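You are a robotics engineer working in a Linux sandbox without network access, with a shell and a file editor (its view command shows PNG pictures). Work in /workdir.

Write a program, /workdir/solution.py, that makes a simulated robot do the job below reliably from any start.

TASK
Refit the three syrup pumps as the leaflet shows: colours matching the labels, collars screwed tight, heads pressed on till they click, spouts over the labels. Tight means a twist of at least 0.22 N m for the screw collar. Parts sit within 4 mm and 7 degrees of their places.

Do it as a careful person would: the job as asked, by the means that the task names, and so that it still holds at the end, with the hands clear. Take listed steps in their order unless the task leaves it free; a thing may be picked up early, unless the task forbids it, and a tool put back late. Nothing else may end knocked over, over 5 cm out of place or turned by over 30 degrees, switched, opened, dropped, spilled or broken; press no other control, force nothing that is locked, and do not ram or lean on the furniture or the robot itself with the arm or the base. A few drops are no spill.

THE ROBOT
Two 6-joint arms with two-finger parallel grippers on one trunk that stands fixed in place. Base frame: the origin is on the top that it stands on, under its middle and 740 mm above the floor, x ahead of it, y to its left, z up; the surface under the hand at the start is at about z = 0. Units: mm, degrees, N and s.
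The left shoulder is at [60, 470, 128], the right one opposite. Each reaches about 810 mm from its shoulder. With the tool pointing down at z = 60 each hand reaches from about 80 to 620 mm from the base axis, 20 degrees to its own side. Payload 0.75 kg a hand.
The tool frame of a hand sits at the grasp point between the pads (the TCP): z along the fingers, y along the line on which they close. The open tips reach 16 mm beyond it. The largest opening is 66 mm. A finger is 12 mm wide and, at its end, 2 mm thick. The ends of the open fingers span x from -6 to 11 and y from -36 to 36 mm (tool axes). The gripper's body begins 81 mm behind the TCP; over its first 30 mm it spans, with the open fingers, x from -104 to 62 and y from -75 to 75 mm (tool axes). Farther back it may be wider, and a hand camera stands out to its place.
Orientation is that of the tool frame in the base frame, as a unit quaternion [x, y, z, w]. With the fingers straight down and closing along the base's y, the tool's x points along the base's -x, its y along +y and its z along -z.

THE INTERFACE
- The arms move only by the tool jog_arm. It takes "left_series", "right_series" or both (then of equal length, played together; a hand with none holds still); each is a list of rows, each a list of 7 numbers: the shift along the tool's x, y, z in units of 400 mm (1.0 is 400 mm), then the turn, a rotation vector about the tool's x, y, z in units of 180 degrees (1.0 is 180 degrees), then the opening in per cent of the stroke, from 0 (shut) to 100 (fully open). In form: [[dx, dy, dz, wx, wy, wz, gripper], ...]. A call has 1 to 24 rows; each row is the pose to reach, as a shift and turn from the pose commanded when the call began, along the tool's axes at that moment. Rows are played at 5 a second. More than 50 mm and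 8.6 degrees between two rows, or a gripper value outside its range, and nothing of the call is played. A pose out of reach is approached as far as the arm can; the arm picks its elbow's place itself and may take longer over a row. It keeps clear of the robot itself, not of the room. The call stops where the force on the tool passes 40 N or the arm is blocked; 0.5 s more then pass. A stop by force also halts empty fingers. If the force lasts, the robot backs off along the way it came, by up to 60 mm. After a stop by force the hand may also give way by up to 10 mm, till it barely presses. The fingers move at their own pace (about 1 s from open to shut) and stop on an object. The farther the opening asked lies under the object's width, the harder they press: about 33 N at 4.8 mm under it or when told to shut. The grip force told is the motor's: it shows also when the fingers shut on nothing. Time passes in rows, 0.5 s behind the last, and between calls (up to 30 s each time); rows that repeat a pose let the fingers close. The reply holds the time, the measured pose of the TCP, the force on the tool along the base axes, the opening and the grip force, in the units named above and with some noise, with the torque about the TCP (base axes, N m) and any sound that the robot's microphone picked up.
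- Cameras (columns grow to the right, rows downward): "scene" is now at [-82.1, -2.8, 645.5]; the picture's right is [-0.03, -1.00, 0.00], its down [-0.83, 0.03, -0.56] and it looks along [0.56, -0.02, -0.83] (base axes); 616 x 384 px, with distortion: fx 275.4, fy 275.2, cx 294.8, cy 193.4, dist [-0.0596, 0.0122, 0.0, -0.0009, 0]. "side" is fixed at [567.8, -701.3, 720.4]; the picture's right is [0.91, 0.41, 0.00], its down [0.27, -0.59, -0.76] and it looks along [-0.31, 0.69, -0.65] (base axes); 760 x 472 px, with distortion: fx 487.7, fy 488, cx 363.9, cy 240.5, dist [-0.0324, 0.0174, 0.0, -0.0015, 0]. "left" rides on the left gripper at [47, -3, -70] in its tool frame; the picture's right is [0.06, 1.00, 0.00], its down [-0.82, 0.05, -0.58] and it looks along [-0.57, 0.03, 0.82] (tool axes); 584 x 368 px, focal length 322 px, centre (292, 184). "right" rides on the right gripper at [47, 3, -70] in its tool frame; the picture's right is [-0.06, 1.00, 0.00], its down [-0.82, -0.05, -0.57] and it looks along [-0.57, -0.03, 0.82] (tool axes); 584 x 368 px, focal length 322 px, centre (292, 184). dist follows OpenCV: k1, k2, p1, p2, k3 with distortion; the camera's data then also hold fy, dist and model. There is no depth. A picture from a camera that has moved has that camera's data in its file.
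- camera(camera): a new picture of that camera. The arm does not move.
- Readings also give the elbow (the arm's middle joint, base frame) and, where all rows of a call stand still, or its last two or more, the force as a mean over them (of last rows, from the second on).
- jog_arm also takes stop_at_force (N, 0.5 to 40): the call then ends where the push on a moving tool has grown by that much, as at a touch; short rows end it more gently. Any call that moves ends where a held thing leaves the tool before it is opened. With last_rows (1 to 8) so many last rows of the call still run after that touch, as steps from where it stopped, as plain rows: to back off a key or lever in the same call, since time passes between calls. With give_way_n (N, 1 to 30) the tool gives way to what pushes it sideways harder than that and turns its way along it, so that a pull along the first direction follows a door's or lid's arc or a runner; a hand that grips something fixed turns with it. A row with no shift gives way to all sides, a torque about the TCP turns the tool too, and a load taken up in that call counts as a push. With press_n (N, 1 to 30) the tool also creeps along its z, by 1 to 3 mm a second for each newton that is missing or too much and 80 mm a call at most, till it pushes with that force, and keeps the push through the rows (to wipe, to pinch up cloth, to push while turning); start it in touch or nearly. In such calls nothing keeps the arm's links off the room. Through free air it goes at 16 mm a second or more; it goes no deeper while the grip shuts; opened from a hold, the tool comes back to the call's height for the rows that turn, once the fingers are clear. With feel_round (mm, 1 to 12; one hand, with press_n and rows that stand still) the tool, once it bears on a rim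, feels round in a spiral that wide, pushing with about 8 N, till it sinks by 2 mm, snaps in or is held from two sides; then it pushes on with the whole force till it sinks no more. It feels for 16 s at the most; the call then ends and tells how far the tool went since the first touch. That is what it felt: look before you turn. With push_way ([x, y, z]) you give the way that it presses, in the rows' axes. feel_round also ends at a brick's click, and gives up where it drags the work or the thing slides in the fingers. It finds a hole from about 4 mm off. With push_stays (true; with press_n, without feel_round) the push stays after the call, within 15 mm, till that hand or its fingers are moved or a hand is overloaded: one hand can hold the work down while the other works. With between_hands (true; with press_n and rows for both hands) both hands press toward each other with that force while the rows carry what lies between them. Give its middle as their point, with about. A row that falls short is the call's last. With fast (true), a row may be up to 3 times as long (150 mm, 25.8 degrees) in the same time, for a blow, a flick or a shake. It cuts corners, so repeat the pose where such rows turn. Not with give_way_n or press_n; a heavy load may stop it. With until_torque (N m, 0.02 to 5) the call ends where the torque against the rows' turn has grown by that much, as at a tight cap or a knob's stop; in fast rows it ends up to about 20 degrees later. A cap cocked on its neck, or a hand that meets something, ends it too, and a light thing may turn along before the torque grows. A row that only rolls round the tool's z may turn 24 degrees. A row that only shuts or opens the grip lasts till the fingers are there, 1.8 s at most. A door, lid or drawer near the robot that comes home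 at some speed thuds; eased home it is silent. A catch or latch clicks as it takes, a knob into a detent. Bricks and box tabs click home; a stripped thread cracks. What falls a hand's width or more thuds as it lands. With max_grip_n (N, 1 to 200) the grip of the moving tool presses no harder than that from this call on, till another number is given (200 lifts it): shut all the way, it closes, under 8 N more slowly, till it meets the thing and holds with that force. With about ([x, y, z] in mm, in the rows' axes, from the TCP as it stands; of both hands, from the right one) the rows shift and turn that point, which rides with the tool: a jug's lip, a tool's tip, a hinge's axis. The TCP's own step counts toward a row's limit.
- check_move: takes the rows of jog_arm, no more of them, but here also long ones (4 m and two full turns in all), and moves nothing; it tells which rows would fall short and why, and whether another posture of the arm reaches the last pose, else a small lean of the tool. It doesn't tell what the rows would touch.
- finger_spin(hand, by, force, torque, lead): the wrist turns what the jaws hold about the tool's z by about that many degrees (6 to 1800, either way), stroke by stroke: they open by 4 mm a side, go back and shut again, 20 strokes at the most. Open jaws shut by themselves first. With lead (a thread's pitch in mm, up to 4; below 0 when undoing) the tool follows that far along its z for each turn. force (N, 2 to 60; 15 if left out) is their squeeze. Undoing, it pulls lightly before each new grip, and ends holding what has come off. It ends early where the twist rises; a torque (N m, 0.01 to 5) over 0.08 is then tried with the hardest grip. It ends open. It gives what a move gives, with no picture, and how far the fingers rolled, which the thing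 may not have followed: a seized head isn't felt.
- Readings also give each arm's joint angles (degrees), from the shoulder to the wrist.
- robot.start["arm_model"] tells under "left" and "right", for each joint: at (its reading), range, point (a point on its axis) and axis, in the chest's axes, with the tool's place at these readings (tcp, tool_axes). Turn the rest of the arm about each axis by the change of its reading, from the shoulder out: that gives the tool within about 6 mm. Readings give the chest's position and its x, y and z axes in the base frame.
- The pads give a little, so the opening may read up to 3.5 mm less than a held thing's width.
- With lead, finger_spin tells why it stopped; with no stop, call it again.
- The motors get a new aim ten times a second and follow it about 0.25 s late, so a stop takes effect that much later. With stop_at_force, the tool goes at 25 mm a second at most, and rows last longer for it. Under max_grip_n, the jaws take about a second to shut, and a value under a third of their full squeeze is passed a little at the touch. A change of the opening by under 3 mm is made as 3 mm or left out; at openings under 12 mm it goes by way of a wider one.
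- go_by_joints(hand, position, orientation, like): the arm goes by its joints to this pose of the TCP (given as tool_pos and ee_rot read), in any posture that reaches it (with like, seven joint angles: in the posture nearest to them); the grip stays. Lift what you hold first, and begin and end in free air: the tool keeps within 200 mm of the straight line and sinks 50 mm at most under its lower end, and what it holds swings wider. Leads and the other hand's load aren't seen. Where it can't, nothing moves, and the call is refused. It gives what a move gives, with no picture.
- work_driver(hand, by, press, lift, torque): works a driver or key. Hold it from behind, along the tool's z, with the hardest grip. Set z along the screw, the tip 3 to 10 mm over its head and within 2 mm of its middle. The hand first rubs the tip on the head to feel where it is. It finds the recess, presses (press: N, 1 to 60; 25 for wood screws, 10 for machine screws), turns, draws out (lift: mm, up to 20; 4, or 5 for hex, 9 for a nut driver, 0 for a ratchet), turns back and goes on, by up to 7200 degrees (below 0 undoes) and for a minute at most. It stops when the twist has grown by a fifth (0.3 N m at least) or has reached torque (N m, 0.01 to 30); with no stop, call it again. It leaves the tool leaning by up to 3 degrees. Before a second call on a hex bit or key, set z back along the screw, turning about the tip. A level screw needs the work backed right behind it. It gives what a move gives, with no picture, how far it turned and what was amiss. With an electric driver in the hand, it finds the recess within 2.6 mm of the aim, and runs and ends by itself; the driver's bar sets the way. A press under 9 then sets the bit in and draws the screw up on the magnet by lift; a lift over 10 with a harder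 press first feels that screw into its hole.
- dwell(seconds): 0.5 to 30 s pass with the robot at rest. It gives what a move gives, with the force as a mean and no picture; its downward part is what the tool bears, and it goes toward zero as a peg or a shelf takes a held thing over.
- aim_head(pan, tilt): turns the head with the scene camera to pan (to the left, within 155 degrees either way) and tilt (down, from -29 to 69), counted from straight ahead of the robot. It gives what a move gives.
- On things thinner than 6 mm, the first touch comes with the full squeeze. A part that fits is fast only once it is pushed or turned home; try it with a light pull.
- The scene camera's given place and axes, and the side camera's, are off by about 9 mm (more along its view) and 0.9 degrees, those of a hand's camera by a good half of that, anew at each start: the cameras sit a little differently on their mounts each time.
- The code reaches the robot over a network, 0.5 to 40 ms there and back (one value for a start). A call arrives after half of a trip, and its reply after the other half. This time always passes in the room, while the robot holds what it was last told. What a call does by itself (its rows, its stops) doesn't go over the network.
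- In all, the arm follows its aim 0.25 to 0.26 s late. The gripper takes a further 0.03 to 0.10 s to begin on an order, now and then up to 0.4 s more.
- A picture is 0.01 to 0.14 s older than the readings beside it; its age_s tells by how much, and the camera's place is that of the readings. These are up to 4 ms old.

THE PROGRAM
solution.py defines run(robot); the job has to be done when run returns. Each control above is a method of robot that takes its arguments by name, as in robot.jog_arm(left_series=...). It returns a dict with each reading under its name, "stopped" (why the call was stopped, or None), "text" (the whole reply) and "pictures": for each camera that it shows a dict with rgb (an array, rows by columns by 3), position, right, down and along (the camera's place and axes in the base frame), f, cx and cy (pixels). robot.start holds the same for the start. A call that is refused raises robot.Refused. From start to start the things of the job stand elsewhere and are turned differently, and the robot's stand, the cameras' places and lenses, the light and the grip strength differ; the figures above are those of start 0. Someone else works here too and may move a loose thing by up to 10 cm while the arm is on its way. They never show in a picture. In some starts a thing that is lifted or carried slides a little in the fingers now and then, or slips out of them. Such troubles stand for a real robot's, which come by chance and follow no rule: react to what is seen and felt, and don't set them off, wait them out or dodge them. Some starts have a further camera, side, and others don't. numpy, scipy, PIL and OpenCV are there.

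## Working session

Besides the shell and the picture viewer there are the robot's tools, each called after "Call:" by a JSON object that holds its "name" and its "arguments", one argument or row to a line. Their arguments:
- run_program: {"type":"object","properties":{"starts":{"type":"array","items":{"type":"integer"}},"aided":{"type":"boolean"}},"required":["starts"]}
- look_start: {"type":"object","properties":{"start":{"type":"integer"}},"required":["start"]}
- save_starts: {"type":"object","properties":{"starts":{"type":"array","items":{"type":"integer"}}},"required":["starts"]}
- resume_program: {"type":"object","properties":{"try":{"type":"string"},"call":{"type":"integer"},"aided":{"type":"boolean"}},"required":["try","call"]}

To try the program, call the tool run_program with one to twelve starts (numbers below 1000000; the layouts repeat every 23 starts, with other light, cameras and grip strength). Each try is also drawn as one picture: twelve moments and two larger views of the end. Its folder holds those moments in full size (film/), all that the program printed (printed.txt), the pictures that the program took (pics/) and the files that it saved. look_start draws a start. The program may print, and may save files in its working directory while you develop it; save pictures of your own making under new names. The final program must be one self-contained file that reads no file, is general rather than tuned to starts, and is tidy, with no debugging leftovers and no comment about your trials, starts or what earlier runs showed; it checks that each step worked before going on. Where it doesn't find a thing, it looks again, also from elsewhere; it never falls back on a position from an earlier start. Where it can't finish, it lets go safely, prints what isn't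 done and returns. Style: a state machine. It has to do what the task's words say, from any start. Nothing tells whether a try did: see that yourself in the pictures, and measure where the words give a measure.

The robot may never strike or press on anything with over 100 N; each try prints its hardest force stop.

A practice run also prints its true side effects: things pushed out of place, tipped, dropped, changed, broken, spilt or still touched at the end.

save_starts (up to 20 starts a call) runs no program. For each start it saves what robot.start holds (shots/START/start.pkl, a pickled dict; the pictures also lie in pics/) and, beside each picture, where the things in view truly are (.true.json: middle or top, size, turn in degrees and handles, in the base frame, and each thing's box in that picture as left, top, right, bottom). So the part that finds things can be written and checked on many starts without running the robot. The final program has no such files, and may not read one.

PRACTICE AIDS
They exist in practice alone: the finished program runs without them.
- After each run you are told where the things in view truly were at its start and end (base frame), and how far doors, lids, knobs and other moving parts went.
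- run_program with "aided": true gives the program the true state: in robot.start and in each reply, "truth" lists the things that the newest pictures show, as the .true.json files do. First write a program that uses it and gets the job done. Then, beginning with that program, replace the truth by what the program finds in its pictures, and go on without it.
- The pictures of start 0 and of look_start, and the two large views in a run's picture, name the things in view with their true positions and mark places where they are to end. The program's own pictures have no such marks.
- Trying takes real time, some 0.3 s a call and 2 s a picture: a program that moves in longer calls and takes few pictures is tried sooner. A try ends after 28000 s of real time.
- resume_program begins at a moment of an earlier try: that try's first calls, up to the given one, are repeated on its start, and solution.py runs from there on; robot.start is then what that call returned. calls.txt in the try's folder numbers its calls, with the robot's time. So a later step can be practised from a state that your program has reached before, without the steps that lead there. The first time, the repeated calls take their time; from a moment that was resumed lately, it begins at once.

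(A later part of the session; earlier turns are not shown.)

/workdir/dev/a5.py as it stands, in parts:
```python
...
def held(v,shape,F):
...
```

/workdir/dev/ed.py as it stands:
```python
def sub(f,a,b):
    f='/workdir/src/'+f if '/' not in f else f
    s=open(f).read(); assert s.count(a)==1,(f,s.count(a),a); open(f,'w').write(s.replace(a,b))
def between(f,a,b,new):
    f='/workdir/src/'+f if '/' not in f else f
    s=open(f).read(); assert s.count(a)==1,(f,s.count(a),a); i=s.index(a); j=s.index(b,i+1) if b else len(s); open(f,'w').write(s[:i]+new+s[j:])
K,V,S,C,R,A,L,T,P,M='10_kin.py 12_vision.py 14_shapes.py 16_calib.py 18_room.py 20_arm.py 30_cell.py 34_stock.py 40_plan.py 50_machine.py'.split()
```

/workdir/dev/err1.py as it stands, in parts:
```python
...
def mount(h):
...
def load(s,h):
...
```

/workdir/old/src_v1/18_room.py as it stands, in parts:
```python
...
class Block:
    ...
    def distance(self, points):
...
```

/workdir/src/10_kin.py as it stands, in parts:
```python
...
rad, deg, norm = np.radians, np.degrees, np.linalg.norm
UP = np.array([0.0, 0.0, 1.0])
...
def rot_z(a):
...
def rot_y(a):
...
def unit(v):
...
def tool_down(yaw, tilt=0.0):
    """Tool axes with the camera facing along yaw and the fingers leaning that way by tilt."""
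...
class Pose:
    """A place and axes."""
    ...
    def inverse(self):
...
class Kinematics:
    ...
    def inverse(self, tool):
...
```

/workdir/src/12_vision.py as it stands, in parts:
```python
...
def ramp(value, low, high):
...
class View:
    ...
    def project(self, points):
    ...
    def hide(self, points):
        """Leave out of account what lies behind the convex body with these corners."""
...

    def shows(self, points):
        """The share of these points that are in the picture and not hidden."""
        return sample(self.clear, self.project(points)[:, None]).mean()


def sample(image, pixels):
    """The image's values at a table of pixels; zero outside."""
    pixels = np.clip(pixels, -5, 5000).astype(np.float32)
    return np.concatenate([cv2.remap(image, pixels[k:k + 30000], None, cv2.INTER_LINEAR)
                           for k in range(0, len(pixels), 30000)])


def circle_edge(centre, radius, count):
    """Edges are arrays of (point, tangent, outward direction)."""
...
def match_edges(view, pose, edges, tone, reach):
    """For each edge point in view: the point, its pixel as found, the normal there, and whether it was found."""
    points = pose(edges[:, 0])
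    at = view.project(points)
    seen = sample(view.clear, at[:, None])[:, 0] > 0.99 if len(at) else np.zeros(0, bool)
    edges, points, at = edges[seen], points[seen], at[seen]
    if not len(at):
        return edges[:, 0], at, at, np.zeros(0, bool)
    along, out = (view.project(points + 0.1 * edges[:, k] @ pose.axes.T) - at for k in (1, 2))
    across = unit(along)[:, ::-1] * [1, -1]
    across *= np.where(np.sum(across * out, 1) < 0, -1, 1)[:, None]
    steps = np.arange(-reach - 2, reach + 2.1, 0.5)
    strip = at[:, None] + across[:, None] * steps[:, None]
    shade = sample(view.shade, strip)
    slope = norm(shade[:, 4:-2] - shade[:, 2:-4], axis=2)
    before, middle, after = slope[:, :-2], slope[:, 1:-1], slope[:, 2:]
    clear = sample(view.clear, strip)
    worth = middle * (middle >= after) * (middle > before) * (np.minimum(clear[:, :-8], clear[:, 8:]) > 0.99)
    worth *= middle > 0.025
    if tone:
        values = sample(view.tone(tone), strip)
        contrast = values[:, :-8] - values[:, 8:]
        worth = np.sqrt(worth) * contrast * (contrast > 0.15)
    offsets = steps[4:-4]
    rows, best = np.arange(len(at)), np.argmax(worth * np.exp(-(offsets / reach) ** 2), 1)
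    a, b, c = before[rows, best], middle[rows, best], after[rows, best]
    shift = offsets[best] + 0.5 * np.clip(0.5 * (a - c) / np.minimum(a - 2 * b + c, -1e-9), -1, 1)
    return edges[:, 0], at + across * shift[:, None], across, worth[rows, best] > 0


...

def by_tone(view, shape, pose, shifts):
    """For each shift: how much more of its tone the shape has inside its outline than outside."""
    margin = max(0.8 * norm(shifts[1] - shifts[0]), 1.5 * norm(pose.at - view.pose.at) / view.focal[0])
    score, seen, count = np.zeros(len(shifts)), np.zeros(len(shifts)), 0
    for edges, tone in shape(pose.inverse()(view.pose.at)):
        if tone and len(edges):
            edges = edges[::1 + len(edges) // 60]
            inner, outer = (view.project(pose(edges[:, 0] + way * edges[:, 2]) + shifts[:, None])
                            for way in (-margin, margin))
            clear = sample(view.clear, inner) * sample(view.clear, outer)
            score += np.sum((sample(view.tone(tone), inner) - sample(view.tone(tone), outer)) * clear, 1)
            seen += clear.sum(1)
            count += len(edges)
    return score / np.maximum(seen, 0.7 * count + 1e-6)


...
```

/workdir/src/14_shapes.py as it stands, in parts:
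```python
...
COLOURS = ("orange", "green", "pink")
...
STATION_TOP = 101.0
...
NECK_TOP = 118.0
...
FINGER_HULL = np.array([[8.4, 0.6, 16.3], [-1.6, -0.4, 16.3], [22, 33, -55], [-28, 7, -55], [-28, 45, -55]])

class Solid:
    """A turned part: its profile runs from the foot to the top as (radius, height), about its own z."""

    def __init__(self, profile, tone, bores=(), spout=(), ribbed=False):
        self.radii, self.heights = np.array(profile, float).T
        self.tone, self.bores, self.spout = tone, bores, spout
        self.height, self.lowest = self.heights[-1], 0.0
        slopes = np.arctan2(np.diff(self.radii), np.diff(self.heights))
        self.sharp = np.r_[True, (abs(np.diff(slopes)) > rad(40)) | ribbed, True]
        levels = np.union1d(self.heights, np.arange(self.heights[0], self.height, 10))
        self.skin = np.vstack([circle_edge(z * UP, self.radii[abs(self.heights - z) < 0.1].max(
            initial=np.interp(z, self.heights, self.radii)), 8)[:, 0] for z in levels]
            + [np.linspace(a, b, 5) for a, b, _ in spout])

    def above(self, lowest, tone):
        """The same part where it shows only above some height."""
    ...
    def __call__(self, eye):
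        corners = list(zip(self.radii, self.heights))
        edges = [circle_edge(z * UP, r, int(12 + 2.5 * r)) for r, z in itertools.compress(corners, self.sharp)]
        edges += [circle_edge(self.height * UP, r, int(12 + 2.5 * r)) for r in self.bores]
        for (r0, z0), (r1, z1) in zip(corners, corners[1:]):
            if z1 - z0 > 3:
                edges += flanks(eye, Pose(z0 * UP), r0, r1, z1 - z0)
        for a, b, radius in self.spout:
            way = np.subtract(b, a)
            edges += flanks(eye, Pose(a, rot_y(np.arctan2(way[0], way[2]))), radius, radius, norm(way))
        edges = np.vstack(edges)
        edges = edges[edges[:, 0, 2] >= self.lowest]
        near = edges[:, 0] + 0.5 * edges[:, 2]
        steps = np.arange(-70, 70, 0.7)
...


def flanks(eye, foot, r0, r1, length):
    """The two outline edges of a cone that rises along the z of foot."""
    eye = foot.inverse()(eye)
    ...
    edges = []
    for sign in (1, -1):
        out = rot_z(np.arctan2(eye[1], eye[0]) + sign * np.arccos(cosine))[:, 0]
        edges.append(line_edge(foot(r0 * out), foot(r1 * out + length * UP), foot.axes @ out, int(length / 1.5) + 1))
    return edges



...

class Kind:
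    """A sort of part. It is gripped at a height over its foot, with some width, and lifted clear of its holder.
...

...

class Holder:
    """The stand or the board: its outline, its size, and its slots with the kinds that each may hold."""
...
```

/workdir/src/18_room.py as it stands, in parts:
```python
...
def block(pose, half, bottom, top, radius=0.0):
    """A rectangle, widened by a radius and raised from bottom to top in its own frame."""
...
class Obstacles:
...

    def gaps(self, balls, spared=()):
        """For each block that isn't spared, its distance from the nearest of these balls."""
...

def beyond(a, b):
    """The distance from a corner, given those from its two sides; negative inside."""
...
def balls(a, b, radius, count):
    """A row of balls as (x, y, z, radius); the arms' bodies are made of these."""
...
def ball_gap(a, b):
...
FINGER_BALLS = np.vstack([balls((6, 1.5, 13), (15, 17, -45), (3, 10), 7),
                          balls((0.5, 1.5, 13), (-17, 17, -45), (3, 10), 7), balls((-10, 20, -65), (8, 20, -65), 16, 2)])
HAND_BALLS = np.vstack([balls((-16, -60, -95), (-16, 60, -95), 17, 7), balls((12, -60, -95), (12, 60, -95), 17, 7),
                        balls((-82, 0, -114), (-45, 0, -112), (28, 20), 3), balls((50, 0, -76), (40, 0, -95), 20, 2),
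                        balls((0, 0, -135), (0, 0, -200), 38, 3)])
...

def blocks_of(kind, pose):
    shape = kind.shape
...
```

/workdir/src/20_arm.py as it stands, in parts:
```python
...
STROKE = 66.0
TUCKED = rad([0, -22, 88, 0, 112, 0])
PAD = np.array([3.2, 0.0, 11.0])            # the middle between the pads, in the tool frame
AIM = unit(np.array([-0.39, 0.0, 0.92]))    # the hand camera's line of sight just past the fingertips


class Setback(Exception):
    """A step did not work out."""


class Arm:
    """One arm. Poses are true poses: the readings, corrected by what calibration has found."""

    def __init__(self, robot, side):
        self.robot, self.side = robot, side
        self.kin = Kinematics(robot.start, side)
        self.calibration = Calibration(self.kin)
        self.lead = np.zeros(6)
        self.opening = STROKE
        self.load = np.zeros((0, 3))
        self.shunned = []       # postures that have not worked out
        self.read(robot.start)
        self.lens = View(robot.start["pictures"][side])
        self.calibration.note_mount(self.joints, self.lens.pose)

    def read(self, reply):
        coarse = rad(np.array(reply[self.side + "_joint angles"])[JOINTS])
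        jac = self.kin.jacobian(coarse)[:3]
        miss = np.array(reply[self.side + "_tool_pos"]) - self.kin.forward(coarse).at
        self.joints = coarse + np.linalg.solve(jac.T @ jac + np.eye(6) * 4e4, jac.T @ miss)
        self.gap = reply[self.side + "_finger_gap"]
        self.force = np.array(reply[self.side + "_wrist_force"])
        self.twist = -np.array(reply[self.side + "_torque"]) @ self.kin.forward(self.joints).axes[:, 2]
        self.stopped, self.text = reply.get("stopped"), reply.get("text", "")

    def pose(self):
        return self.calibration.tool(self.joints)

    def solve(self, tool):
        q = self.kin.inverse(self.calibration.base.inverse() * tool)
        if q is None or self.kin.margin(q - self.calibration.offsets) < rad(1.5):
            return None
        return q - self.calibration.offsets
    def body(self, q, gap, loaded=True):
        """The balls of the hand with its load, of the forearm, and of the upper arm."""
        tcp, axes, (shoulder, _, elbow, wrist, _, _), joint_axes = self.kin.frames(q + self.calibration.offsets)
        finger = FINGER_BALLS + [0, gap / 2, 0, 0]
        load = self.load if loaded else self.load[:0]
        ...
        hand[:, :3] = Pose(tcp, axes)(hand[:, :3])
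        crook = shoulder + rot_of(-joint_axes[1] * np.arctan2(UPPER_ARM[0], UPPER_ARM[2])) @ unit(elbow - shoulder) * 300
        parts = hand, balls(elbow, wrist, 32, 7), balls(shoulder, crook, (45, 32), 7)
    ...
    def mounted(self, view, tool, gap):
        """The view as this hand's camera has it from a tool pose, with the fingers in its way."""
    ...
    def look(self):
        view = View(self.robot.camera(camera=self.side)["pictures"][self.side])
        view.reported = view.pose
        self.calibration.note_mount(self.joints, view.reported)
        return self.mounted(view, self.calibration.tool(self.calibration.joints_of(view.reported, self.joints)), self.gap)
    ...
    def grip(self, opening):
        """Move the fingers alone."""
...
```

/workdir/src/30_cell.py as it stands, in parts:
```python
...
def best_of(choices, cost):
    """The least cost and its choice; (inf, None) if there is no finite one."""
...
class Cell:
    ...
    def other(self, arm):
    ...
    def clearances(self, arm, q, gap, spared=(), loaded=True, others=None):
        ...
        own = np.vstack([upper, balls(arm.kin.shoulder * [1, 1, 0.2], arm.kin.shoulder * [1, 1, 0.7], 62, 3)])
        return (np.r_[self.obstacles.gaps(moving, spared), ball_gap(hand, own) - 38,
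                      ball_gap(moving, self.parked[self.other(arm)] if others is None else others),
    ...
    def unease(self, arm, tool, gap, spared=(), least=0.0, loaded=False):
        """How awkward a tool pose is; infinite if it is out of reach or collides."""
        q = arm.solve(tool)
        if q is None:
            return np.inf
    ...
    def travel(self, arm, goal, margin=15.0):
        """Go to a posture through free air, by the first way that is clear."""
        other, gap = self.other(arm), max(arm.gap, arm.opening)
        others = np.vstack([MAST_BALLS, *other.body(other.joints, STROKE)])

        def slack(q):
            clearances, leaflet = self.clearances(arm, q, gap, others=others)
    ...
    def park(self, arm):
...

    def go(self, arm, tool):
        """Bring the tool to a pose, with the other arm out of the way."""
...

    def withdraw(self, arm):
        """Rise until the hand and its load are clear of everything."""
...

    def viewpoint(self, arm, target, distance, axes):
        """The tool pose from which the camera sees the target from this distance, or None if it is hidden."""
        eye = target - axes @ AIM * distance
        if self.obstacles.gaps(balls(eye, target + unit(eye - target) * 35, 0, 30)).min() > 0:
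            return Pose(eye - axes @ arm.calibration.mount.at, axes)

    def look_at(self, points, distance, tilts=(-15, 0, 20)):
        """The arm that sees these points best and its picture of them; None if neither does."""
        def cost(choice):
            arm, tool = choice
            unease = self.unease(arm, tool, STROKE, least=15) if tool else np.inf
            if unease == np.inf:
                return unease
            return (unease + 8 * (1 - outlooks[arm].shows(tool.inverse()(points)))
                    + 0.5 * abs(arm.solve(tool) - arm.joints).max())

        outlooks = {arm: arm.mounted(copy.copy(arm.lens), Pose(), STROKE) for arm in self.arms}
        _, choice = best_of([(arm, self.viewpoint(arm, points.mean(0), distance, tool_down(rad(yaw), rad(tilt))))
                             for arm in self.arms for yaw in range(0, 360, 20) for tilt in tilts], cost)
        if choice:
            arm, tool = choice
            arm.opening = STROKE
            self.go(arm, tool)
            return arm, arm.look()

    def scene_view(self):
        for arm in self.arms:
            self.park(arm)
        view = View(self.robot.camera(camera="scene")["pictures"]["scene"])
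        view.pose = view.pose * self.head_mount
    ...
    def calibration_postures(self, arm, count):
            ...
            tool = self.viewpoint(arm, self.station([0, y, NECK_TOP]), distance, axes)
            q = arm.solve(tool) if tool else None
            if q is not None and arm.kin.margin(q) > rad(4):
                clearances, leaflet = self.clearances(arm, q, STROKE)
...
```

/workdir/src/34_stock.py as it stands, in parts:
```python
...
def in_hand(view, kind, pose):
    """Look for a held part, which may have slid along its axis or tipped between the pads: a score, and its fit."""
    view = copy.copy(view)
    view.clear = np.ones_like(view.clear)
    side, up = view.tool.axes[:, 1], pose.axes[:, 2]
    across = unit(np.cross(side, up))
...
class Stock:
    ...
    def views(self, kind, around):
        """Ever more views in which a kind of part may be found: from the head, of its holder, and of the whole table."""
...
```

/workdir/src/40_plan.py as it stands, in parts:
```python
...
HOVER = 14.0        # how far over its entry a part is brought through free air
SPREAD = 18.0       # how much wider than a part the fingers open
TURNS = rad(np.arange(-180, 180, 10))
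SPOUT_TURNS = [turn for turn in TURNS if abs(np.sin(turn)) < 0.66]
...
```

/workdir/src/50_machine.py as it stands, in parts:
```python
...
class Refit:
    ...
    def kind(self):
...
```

View /workdir/dev/m1.png

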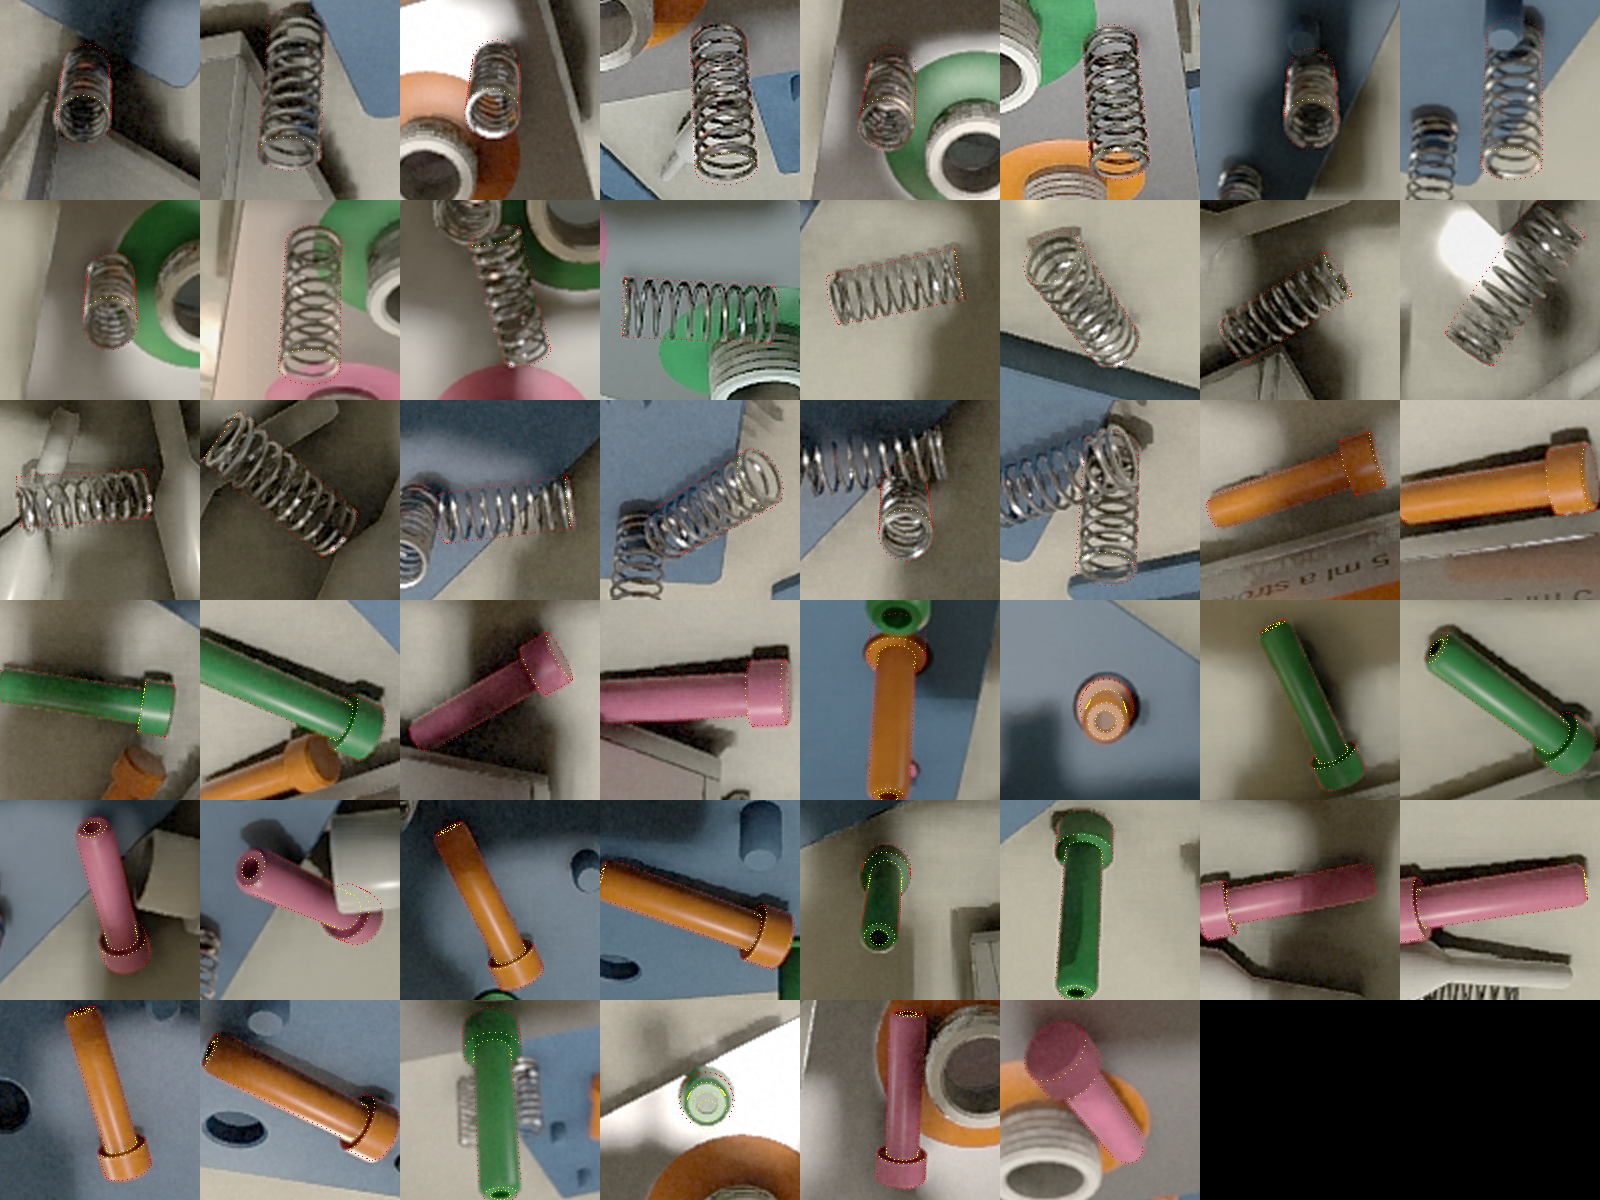

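```bash
cd /workdir/dev; cp -r ../src ../old/src_before_strays; cat > e3.py <<'EOF'
from ed import *
# ---- shapes
sub(S,'''        edges += [circle_edge(self.height * UP, r, int(12 + 2.5 * r)) for r in self.bores]
''','''        edges += [circle_edge(z * UP, r, int(12 + 2.5 * r)) for r, z in self.bores]
''')
sub(S,'''    return edges



class Boxes''','''    return edges


class Boxes''')
between(S,"class Kind:","class Holder:",'''PAD = np.array([3.2, 0.0, 11.0])        # the middle between the pads, in the tool frame


class Grip:
    """A round stretch of a part for the pads to close on: a frame with z along it, and the gap that it leaves."""

    def __init__(self, height, width, aside=0.0):
        self.frame, self.width = Pose([aside, 0, height], rot_y(np.pi / 2 * bool(aside))), width

    def tool(self, axes):
        """The pose of a tool with these axes that grips here, in the part's frame."""
        return Pose(self.frame.at - axes @ PAD, axes)


class Kind:
    """A sort of part.
    grips: the first is for fitting it, and the others are for picking it up after a fall.
    lift: how far it has to rise to be clear of its holder.
    heights: where over the table its foot meets the pump, where it is let go, and where it ends.
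    rests: the tilts and spins at which it may come to rest on a level surface.
    sunk: up to what height it is hidden in a holder and on the pump.
    least: the likeness that it shows at the least."""

    def __init__(self, name, shape, grips=(None,), lift=35.0, heights=(0, 0, 0), rests=(), sunk=0.0, least=0.43):
        self.name, self.shape, self.lift, self.least = name, shape, lift, least
        self.grip, *self.other_grips = grips
        self.entry, self.release, self.seat = heights
        self.rests = [self.resting(rot_y(rad(tilt)) @ rot_z(rad(spin))) for tilt, spin in rests]
        self.cue, self.depth_spread = (by_tone, 0.2) if shape.tone == "wire" else (by_grain, 1.0)
        self.stored, self.seated = shape.above(sunk, shape.tone or "not blue"), shape.above(sunk, shape.tone)

    def resting(self, axes):
        """Poses all round in which the part rests over the origin, as it does with these axes."""
        shape = self.shape
        at = -axes @ shape.middle * [1, 1, 0] - (shape.skin @ axes[2]).min() * UP
        count = int(norm(shape.skin - shape.middle, axis=1).max()) if shape.spout or abs(axes[2, 2]) < 0.9 else 1
        return [Pose(axes=rot_z(2 * np.pi * k / count)) * Pose(at, axes) for k in range(count)]


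SPOUT = [((12, 0, 16.5), (41.7, 0, 15.5), 3.4), ((41.7, 0, 15.5), (48.5, 0, 9), 3.4)]
COILS = Solid([(7.0, z) for z in np.linspace(0.5, 39.5, 14)], None, ribbed=True)
NECK = Kind("neck", Solid([(16.1, STATION_TOP), (16.1, NECK_TOP)], None, [(11, NECK_TOP)]))
BARREL = Kind("barrel", Solid([(3.8, 0), (3.8, 38), (10.5, 48), (10.5, 88), (15.1, 88), (15.1, 90.4), (11, 90.4),
                               (11, 108)], None, [(9.5, 108)]),
              [Grip(100.5, 21), Grip(72, 21), Grip(56, 21), Grip(27, 7)],
              lift=106, heights=(118, 30, 30), rests=[(83, 0)], sunk=87.9, least=0.48)
SPRING = Kind("spring", Solid([(7.5, 0.5), (7.5, 39.5)], "wire"), [Grip(32, 13.7), Grip(10, 13.7)],
              lift=45, heights=(138, 118, 88), rests=[(0, 0), (90, 0)], sunk=12, least=0.35)
PLUNGERS = {c: Kind(c + " plunger", Solid([(7.7, 0.6), (7.7, 9), (5.05, 9), (5.05, 49.4), (3.95, 52)], c, [(2.3, 52)]),
                    [Grip(43, 8.8), Grip(21, 8.8), Grip(5, 14.5)],
                    heights=(138, 128, 128), rests=[(0, 0), (94, 0)], sunk=9.5) for c in COLOURS}
COLLAR = Kind("collar", Solid([(20.6, 0), (20.6, 19.5), (15, 20.5), (13.6, 36)], "dark", [(6, 36), (17.5, 0)]),
              [Grip(30.5, 28.6), Grip(8, 40.3)],
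              heights=(180, 115, 106), rests=[(0, 0), (90, 0), (112, 0), (180, 0)])
HEADS = {c: Kind(c + " head", Solid([(12.5, 0), (12.5, 18.4), (14.45, 22.4), (13, 24)], c, [(5.3, 0)], SPOUT),
                 [Grip(20, 27.3), Grip(5, 24), Grip(16, 6, aside=32)],
                 heights=(181, 177, 170), rests=[(0, 0), (84, 78), (84, -78), (180, 0)]) for c in COLOURS}


''')
sub(S,"self.height, self.lowest = self.heights[-1], 0.0","self.height, self.middle, self.lowest = self.heights[-1], self.heights[-1] / 2 * UP, 0.0")
sub(S,'''            way = np.subtract(b, a)
            edges += flanks(eye, Pose(a, rot_y(np.arctan2(way[0], way[2]))), radius, radius, norm(way))
''','''            edges += flanks(eye, pointing(a, b), radius, radius, norm(np.subtract(b, a)))
''')
sub(S,'''def flanks(''','''def pointing(a, b):
    """A frame at a with its z toward b, for points in the x-z plane."""
    return Pose(a, rot_y(np.arctan2(b[0] - a[0], b[2] - a[2])))


def flanks(''')
# ---- room
between(R,"    def gaps(self","def beyond(",'''    def distances(self, points, spared=()):
        """For each block that isn't spared, a row with its distances from these points."""
        blocks = self.blocks[[name not in spared for name in self.names]]
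        local = (points - blocks[:, None, :3]) @ blocks[:, 3:12].reshape(-1, 3, 3)
        half_x, half_y, bottom, top, radius = blocks[:, 12:].T[:, :, None]
        x, y, z = abs(local[..., 0]) - half_x, abs(local[..., 1]) - half_y, local[..., 2]
        return beyond(beyond(x, y) - radius, np.maximum(z - top, bottom - z))

    def gaps(self, balls, spared=()):
        """For each block that isn't spared, its distance from the nearest of these balls."""
        return (self.distances(balls[:, :3], spared) - balls[:, 3]).min(1)

    def in_sight(self, eye, points, beginning):
        """Which of the points no block hides from the eye, leaving out the beginning of the way from each."""
        rays = points + unit(eye - points) * np.arange(beginning, beginning + 130, 10)[:, None, None]
        return (self.distances(rays.reshape(-1, 3)).min(0) > 0).reshape(-1, len(points)).all(0)


''')
between(R,"def blocks_of(",None,'''def hand_balls(tool, gap):
    finger = FINGER_BALLS + [0, gap / 2, 0, 0]
    hand = np.vstack([finger, finger * [1, -1, 1, 1], HAND_BALLS])
    return np.c_[tool(hand[:, :3]), hand[:, 3]]


def blocks_of(kind, pose):
    shape = kind.shape
    stretches = zip(shape.radii, shape.radii[1:], shape.heights, shape.heights[1:])
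    return ([block(pose, 0, z0, z1, max(r0, r1)) for r0, r1, z0, z1 in stretches if z1 - z0 > 2]
            + [block(pose * pointing(a, b), 0, 0, norm(np.subtract(b, a)), radius) for a, b, radius in shape.spout])
''')
# ---- arm
sub(A,'''PAD = np.array([3.2, 0.0, 11.0])            # the middle between the pads, in the tool frame
''','''SPREAD = 18.0                               # how much wider than a part the fingers open
''')
sub(A,'''        self.load = np.zeros((0, 3))
''','''        self.held, self.width, self.load = None, 0.0, np.zeros((0, 3))
''')
between(A,"        finger = FINGER_BALLS + [0, gap / 2, 0, 0]","        crook = shoulder",'''        load = Pose(tcp, axes)(self.load if loaded else self.load[:0])
        hand = np.vstack([hand_balls(Pose(tcp, axes), gap), np.c_[load, np.ones(len(load))]])
''')
sub(A,'''        for sign in (1, -1):
            view.hide(tool((FINGER_HULL + [0, gap / 2, 0]) * [1, sign, 1]))
        return view
''','''        hide_fingers(view, tool, gap)
        return view
''')
sub(S,'''class Solid:''','''def hide_fingers(view, tool, gap):
    for sign in (1, -1):
        view.hide(tool((FINGER_HULL + [0, gap / 2, 0]) * [1, sign, 1]))


class Solid:''')
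s=open('/workdir/src/'+A).read()+'''
    def close_on(self, width):
        """Shut the fingers; tells whether they have met something of this width."""
        self.width = width
        self.grip(0)
        return self.holds()

    def holds(self):
        return -4.5 < self.gap - self.width < 3.5 and self.gap > 2

    def hold(self, kind, pose):
        """Record the pose in the tool frame of the part that is held."""
        self.held, self.load = pose, pose(kind.shape.skin)

    def let_go(self):
        self.held, self.load = None, self.load[:0]
        if self.opening < self.gap + 5:
            self.grip(min(max(self.gap, self.width) + SPREAD, STROKE))
'''
open('/workdir/src/'+A,'w').write(s)
# ---- cell
sub(L,"ball_gap(hand, own) - 38,","ball_gap(hand, own) - 44,")
sub(L,"other.body(other.joints, STROKE)])\n\n        def slack","other.body(other.joints, max(other.gap, other.opening))])\n\n        def slack")
between(L,"    def go(self","    def withdraw(",'''    def go(self, arm, tool, alone=True):
        """Bring the tool to a pose; unless both are needed, with the other arm out of the way."""
        q = arm.solve(tool)
        if q is None:
            raise Setback(f"the {arm.side} arm can't reach")
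        if alone:
            self.park(self.other(arm))
        self.travel(arm, q)

''')
between(L,"    def viewpoint(","    def scene_view(",'''    def viewpoint(self, arm, target, distance, axes):
        """The tool pose from which the camera has the target before it at this distance."""
        return Pose(target - axes @ (AIM * distance + arm.calibration.mount.at), axes)

    def look_at(self, points, distance, beginning=35.0, unlike=()):
        """A picture of these points, by the arm that sees them best and from another side than some other views.
        None if there is no such viewpoint. What is as near to the points as beginning doesn't count as hiding them."""
        def cost(choice):
            arm, tool = choice
            unease = self.unease(arm, tool, STROKE, least=12)
            if unease == np.inf:
                return unease
            eye = tool(arm.calibration.mount.at)
            shown = self.obstacles.in_sight(eye, points, beginning) & outlooks[arm].showing(tool.inverse()(points))
            alike = [ramp(unit(eye - target) @ unit(view.pose.at - target), 0.7, 1) for view in unlike]
            return (unease + 15 * (1 - shown.mean()) + 10 * sum(alike) + 0.5 * abs(arm.solve(tool) - arm.joints).max()
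                    if shown.mean() > 0.3 else np.inf)

        target = points.mean(0)
        outlooks = {arm: arm.mounted(copy.copy(arm.lens), Pose(), STROKE) for arm in self.arms}
        _, choice = best_of([(arm, self.viewpoint(arm, target, distance, tool_down(rad(yaw), rad(tilt))))
                             for arm in self.arms for yaw in range(0, 360, 20) for tilt in (-15, 0, 20)], cost)
        if choice:
            arm, tool = choice
            arm.opening = STROKE
            self.go(arm, tool)
            return arm.look()

''')
sub(L,"            q = arm.solve(tool) if tool else None\n","            q = arm.solve(tool)\n")
sub(A,"        view.reported = view.pose\n","        view.arm, view.reported = self, view.pose\n")
between(V,"    def shows(self","def sample(",'''    def showing(self, points):
        """Which of these points are in the picture and not hidden."""
        return sample(self.clear, self.project(points)[:, None])[:, 0] > 0.5

    def fork(self):
        """A copy in which more can be hidden."""
        view = copy.copy(self)
        view.clear = self.clear.copy()
        return view


''')
sub(L,'''        view = copy.copy(view)
        view.clear = view.clear.copy()
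        for colour, kinds''','''        view = view.fork()
        for colour, kinds''')
sub(V,'''def by_tone(view, shape, pose, shifts):
    """For each shift: how much more of its tone the shape has inside its outline than outside."""
    margin = max(0.8 * norm(shifts[1] - shifts[0]), 1.5 * norm(pose.at - view.pose.at) / view.focal[0])
''','''def by_tone(view, shape, pose, shifts, margin=None):
    """For each shift: how much more of its tone the shape has a margin inside its outline than outside."""
    margin = max(margin or 0.8 * norm(shifts[1] - shifts[0]), 1.5 * norm(pose.at - view.pose.at) / view.focal[0])
''')
EOF
python3 e3.py; cd ..; grep -n -B6 -A3 "isn't where" runs/020_start[48]/notes.txt | cut -c1-150 | grep -v "==" | head -60
```

```text
runs/020_start4/notes.txt-228-375 first 0.20 0.29 [ 3.3 10.9  1.4  0.   0.   0.2]
runs/020_start4/notes.txt-229-375 see stand 0.42 0.55 [338.4 370.9   1.3] -78.64
runs/020_start4/notes.txt-230-375 see board 0.60 0.44 [325.5 -12.3   0.7] 10.48
runs/020_start4/notes.txt-231-375 slots [('barrel', 0.08), ('barrel', 0.01), ('barrel', 0.0)]
runs/020_start4/notes.txt-232-375 see green head 0.34 0.29 [ 61.2 -65.8  -0.2] 80.53
runs/020_start4/notes.txt-233-375 see green head 0.44 0.24 [ 89.9 -13.    2.1] -104.99
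runs/020_start4/notes.txt:234:375 !! approach: the collar isn't where it was
--
runs/020_start8/notes.txt-140-193 plan collar orange [ 211.3 -213.    -0.3] 2.86 right 60.00 20.00 None
runs/020_start8/notes.txt-142-196 first 0.06 0.02 [ 1.1 -9.4 -0.1  0.   0.   0. ]
runs/020_start8/notes.txt-143-196 see collar 0.52 0.71 [ 229.5 -265.3   -0.3] 0.01
runs/020_start8/notes.txt-144-196 see pink head 0.42 0.50 [ 387.5 -217.     0.3] -167.23
runs/020_start8/notes.txt:145:196 !! approach: the collar isn't where it was
runs/020_start8/notes.txt-148-198 plan collar orange [ 229.5 -265.3   -0.3] 3.56 right 70.00 20.00 None
runs/020_start8/notes.txt-150-201 first 0.07 0.08 [  0.5 -14.7  -0.4   0.    0.    0. ]
runs/020_start8/notes.txt-151-201 see collar 0.34 0.75 [ 241.3 -300.7   -1.1] -2.18
runs/020_start8/notes.txt:152:201 !! approach: the collar isn't where it was
runs/020_start8/notes.txt-155-203 plan collar orange [  77.1 -272.3   -0.3] 6.34 right -10.00 25.00 None
```

```bash
cd /workdir && wc -l src/*.py dev/*.py && cat build.sh
```

```text
   141 src/10_kin.py
   259 src/12_vision.py
   199 src/14_shapes.py
    79 src/16_calib.py
    76 src/18_room.py
   198 src/20_arm.py
   238 src/30_cell.py
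   156 src/34_stock.py
    79 src/40_plan.py
   457 src/50_machine.py
     7 dev/a1.py
    12 dev/a10.py
     7 dev/a11.py
     7 dev/a2.py
    19 dev/a3.py
    14 dev/a4.py
    17 dev/a5.py
     7 dev/a6.py
    27 dev/a7.py
    24 dev/a8.py
    19 dev/a9.py
    15 dev/b1.py
    73 dev/base0.py
    28 dev/c1.py
    12 dev/col1.py
    28 dev/col2.py
    83 dev/d1.py
    12 dev/dd.py
    37 dev/e1.py
    35 dev/e2.py
   225 dev/e3.py
     7 dev/ed.py
    43 dev/err1.py
    20 dev/err2.py
    24 dev/f1.py
    49 dev/f2.py
    12 dev/f3.py
    33 dev/f4.py
     4 dev/fake.py
    11 dev/fing.py
    57 dev/fing2.py
    35 dev/fing3.py
    70 dev/fit1.py
    13 dev/fric.py
    20 dev/g1.py
    18 dev/k1.py
    39 dev/k2.py
    25 dev/kin.py
    12 dev/lay.py
    60 dev/lib.py
    65 dev/logger.py
    16 dev/mont.py
    12 dev/o1.py
    25 dev/p1.py
    31 dev/pf.py
    10 dev/plot.py
    30 dev/q1.py
     7 dev/s1.py
     6 dev/s2.py
    33 dev/sag.py
    18 dev/t1.py
    21 dev/t2.py
    26 dev/t3.py
    10 dev/t4.py
    23 dev/t5.py
    19 dev/t6.py
    32 dev/t7.py
    31 dev/t8.py
    35 dev/t9.py
     4 dev/v1.py
    17 dev/v2.py
    21 dev/v3.py
     5 dev/v4.py
    41 dev/vis0.py
    51 dev/x.py
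  3731 total
#!/bin/bash
cd /workdir; cat src/*.py "$@" > solution.py; python3 -m py_compile solution.py && rm -rf __pycache__
```

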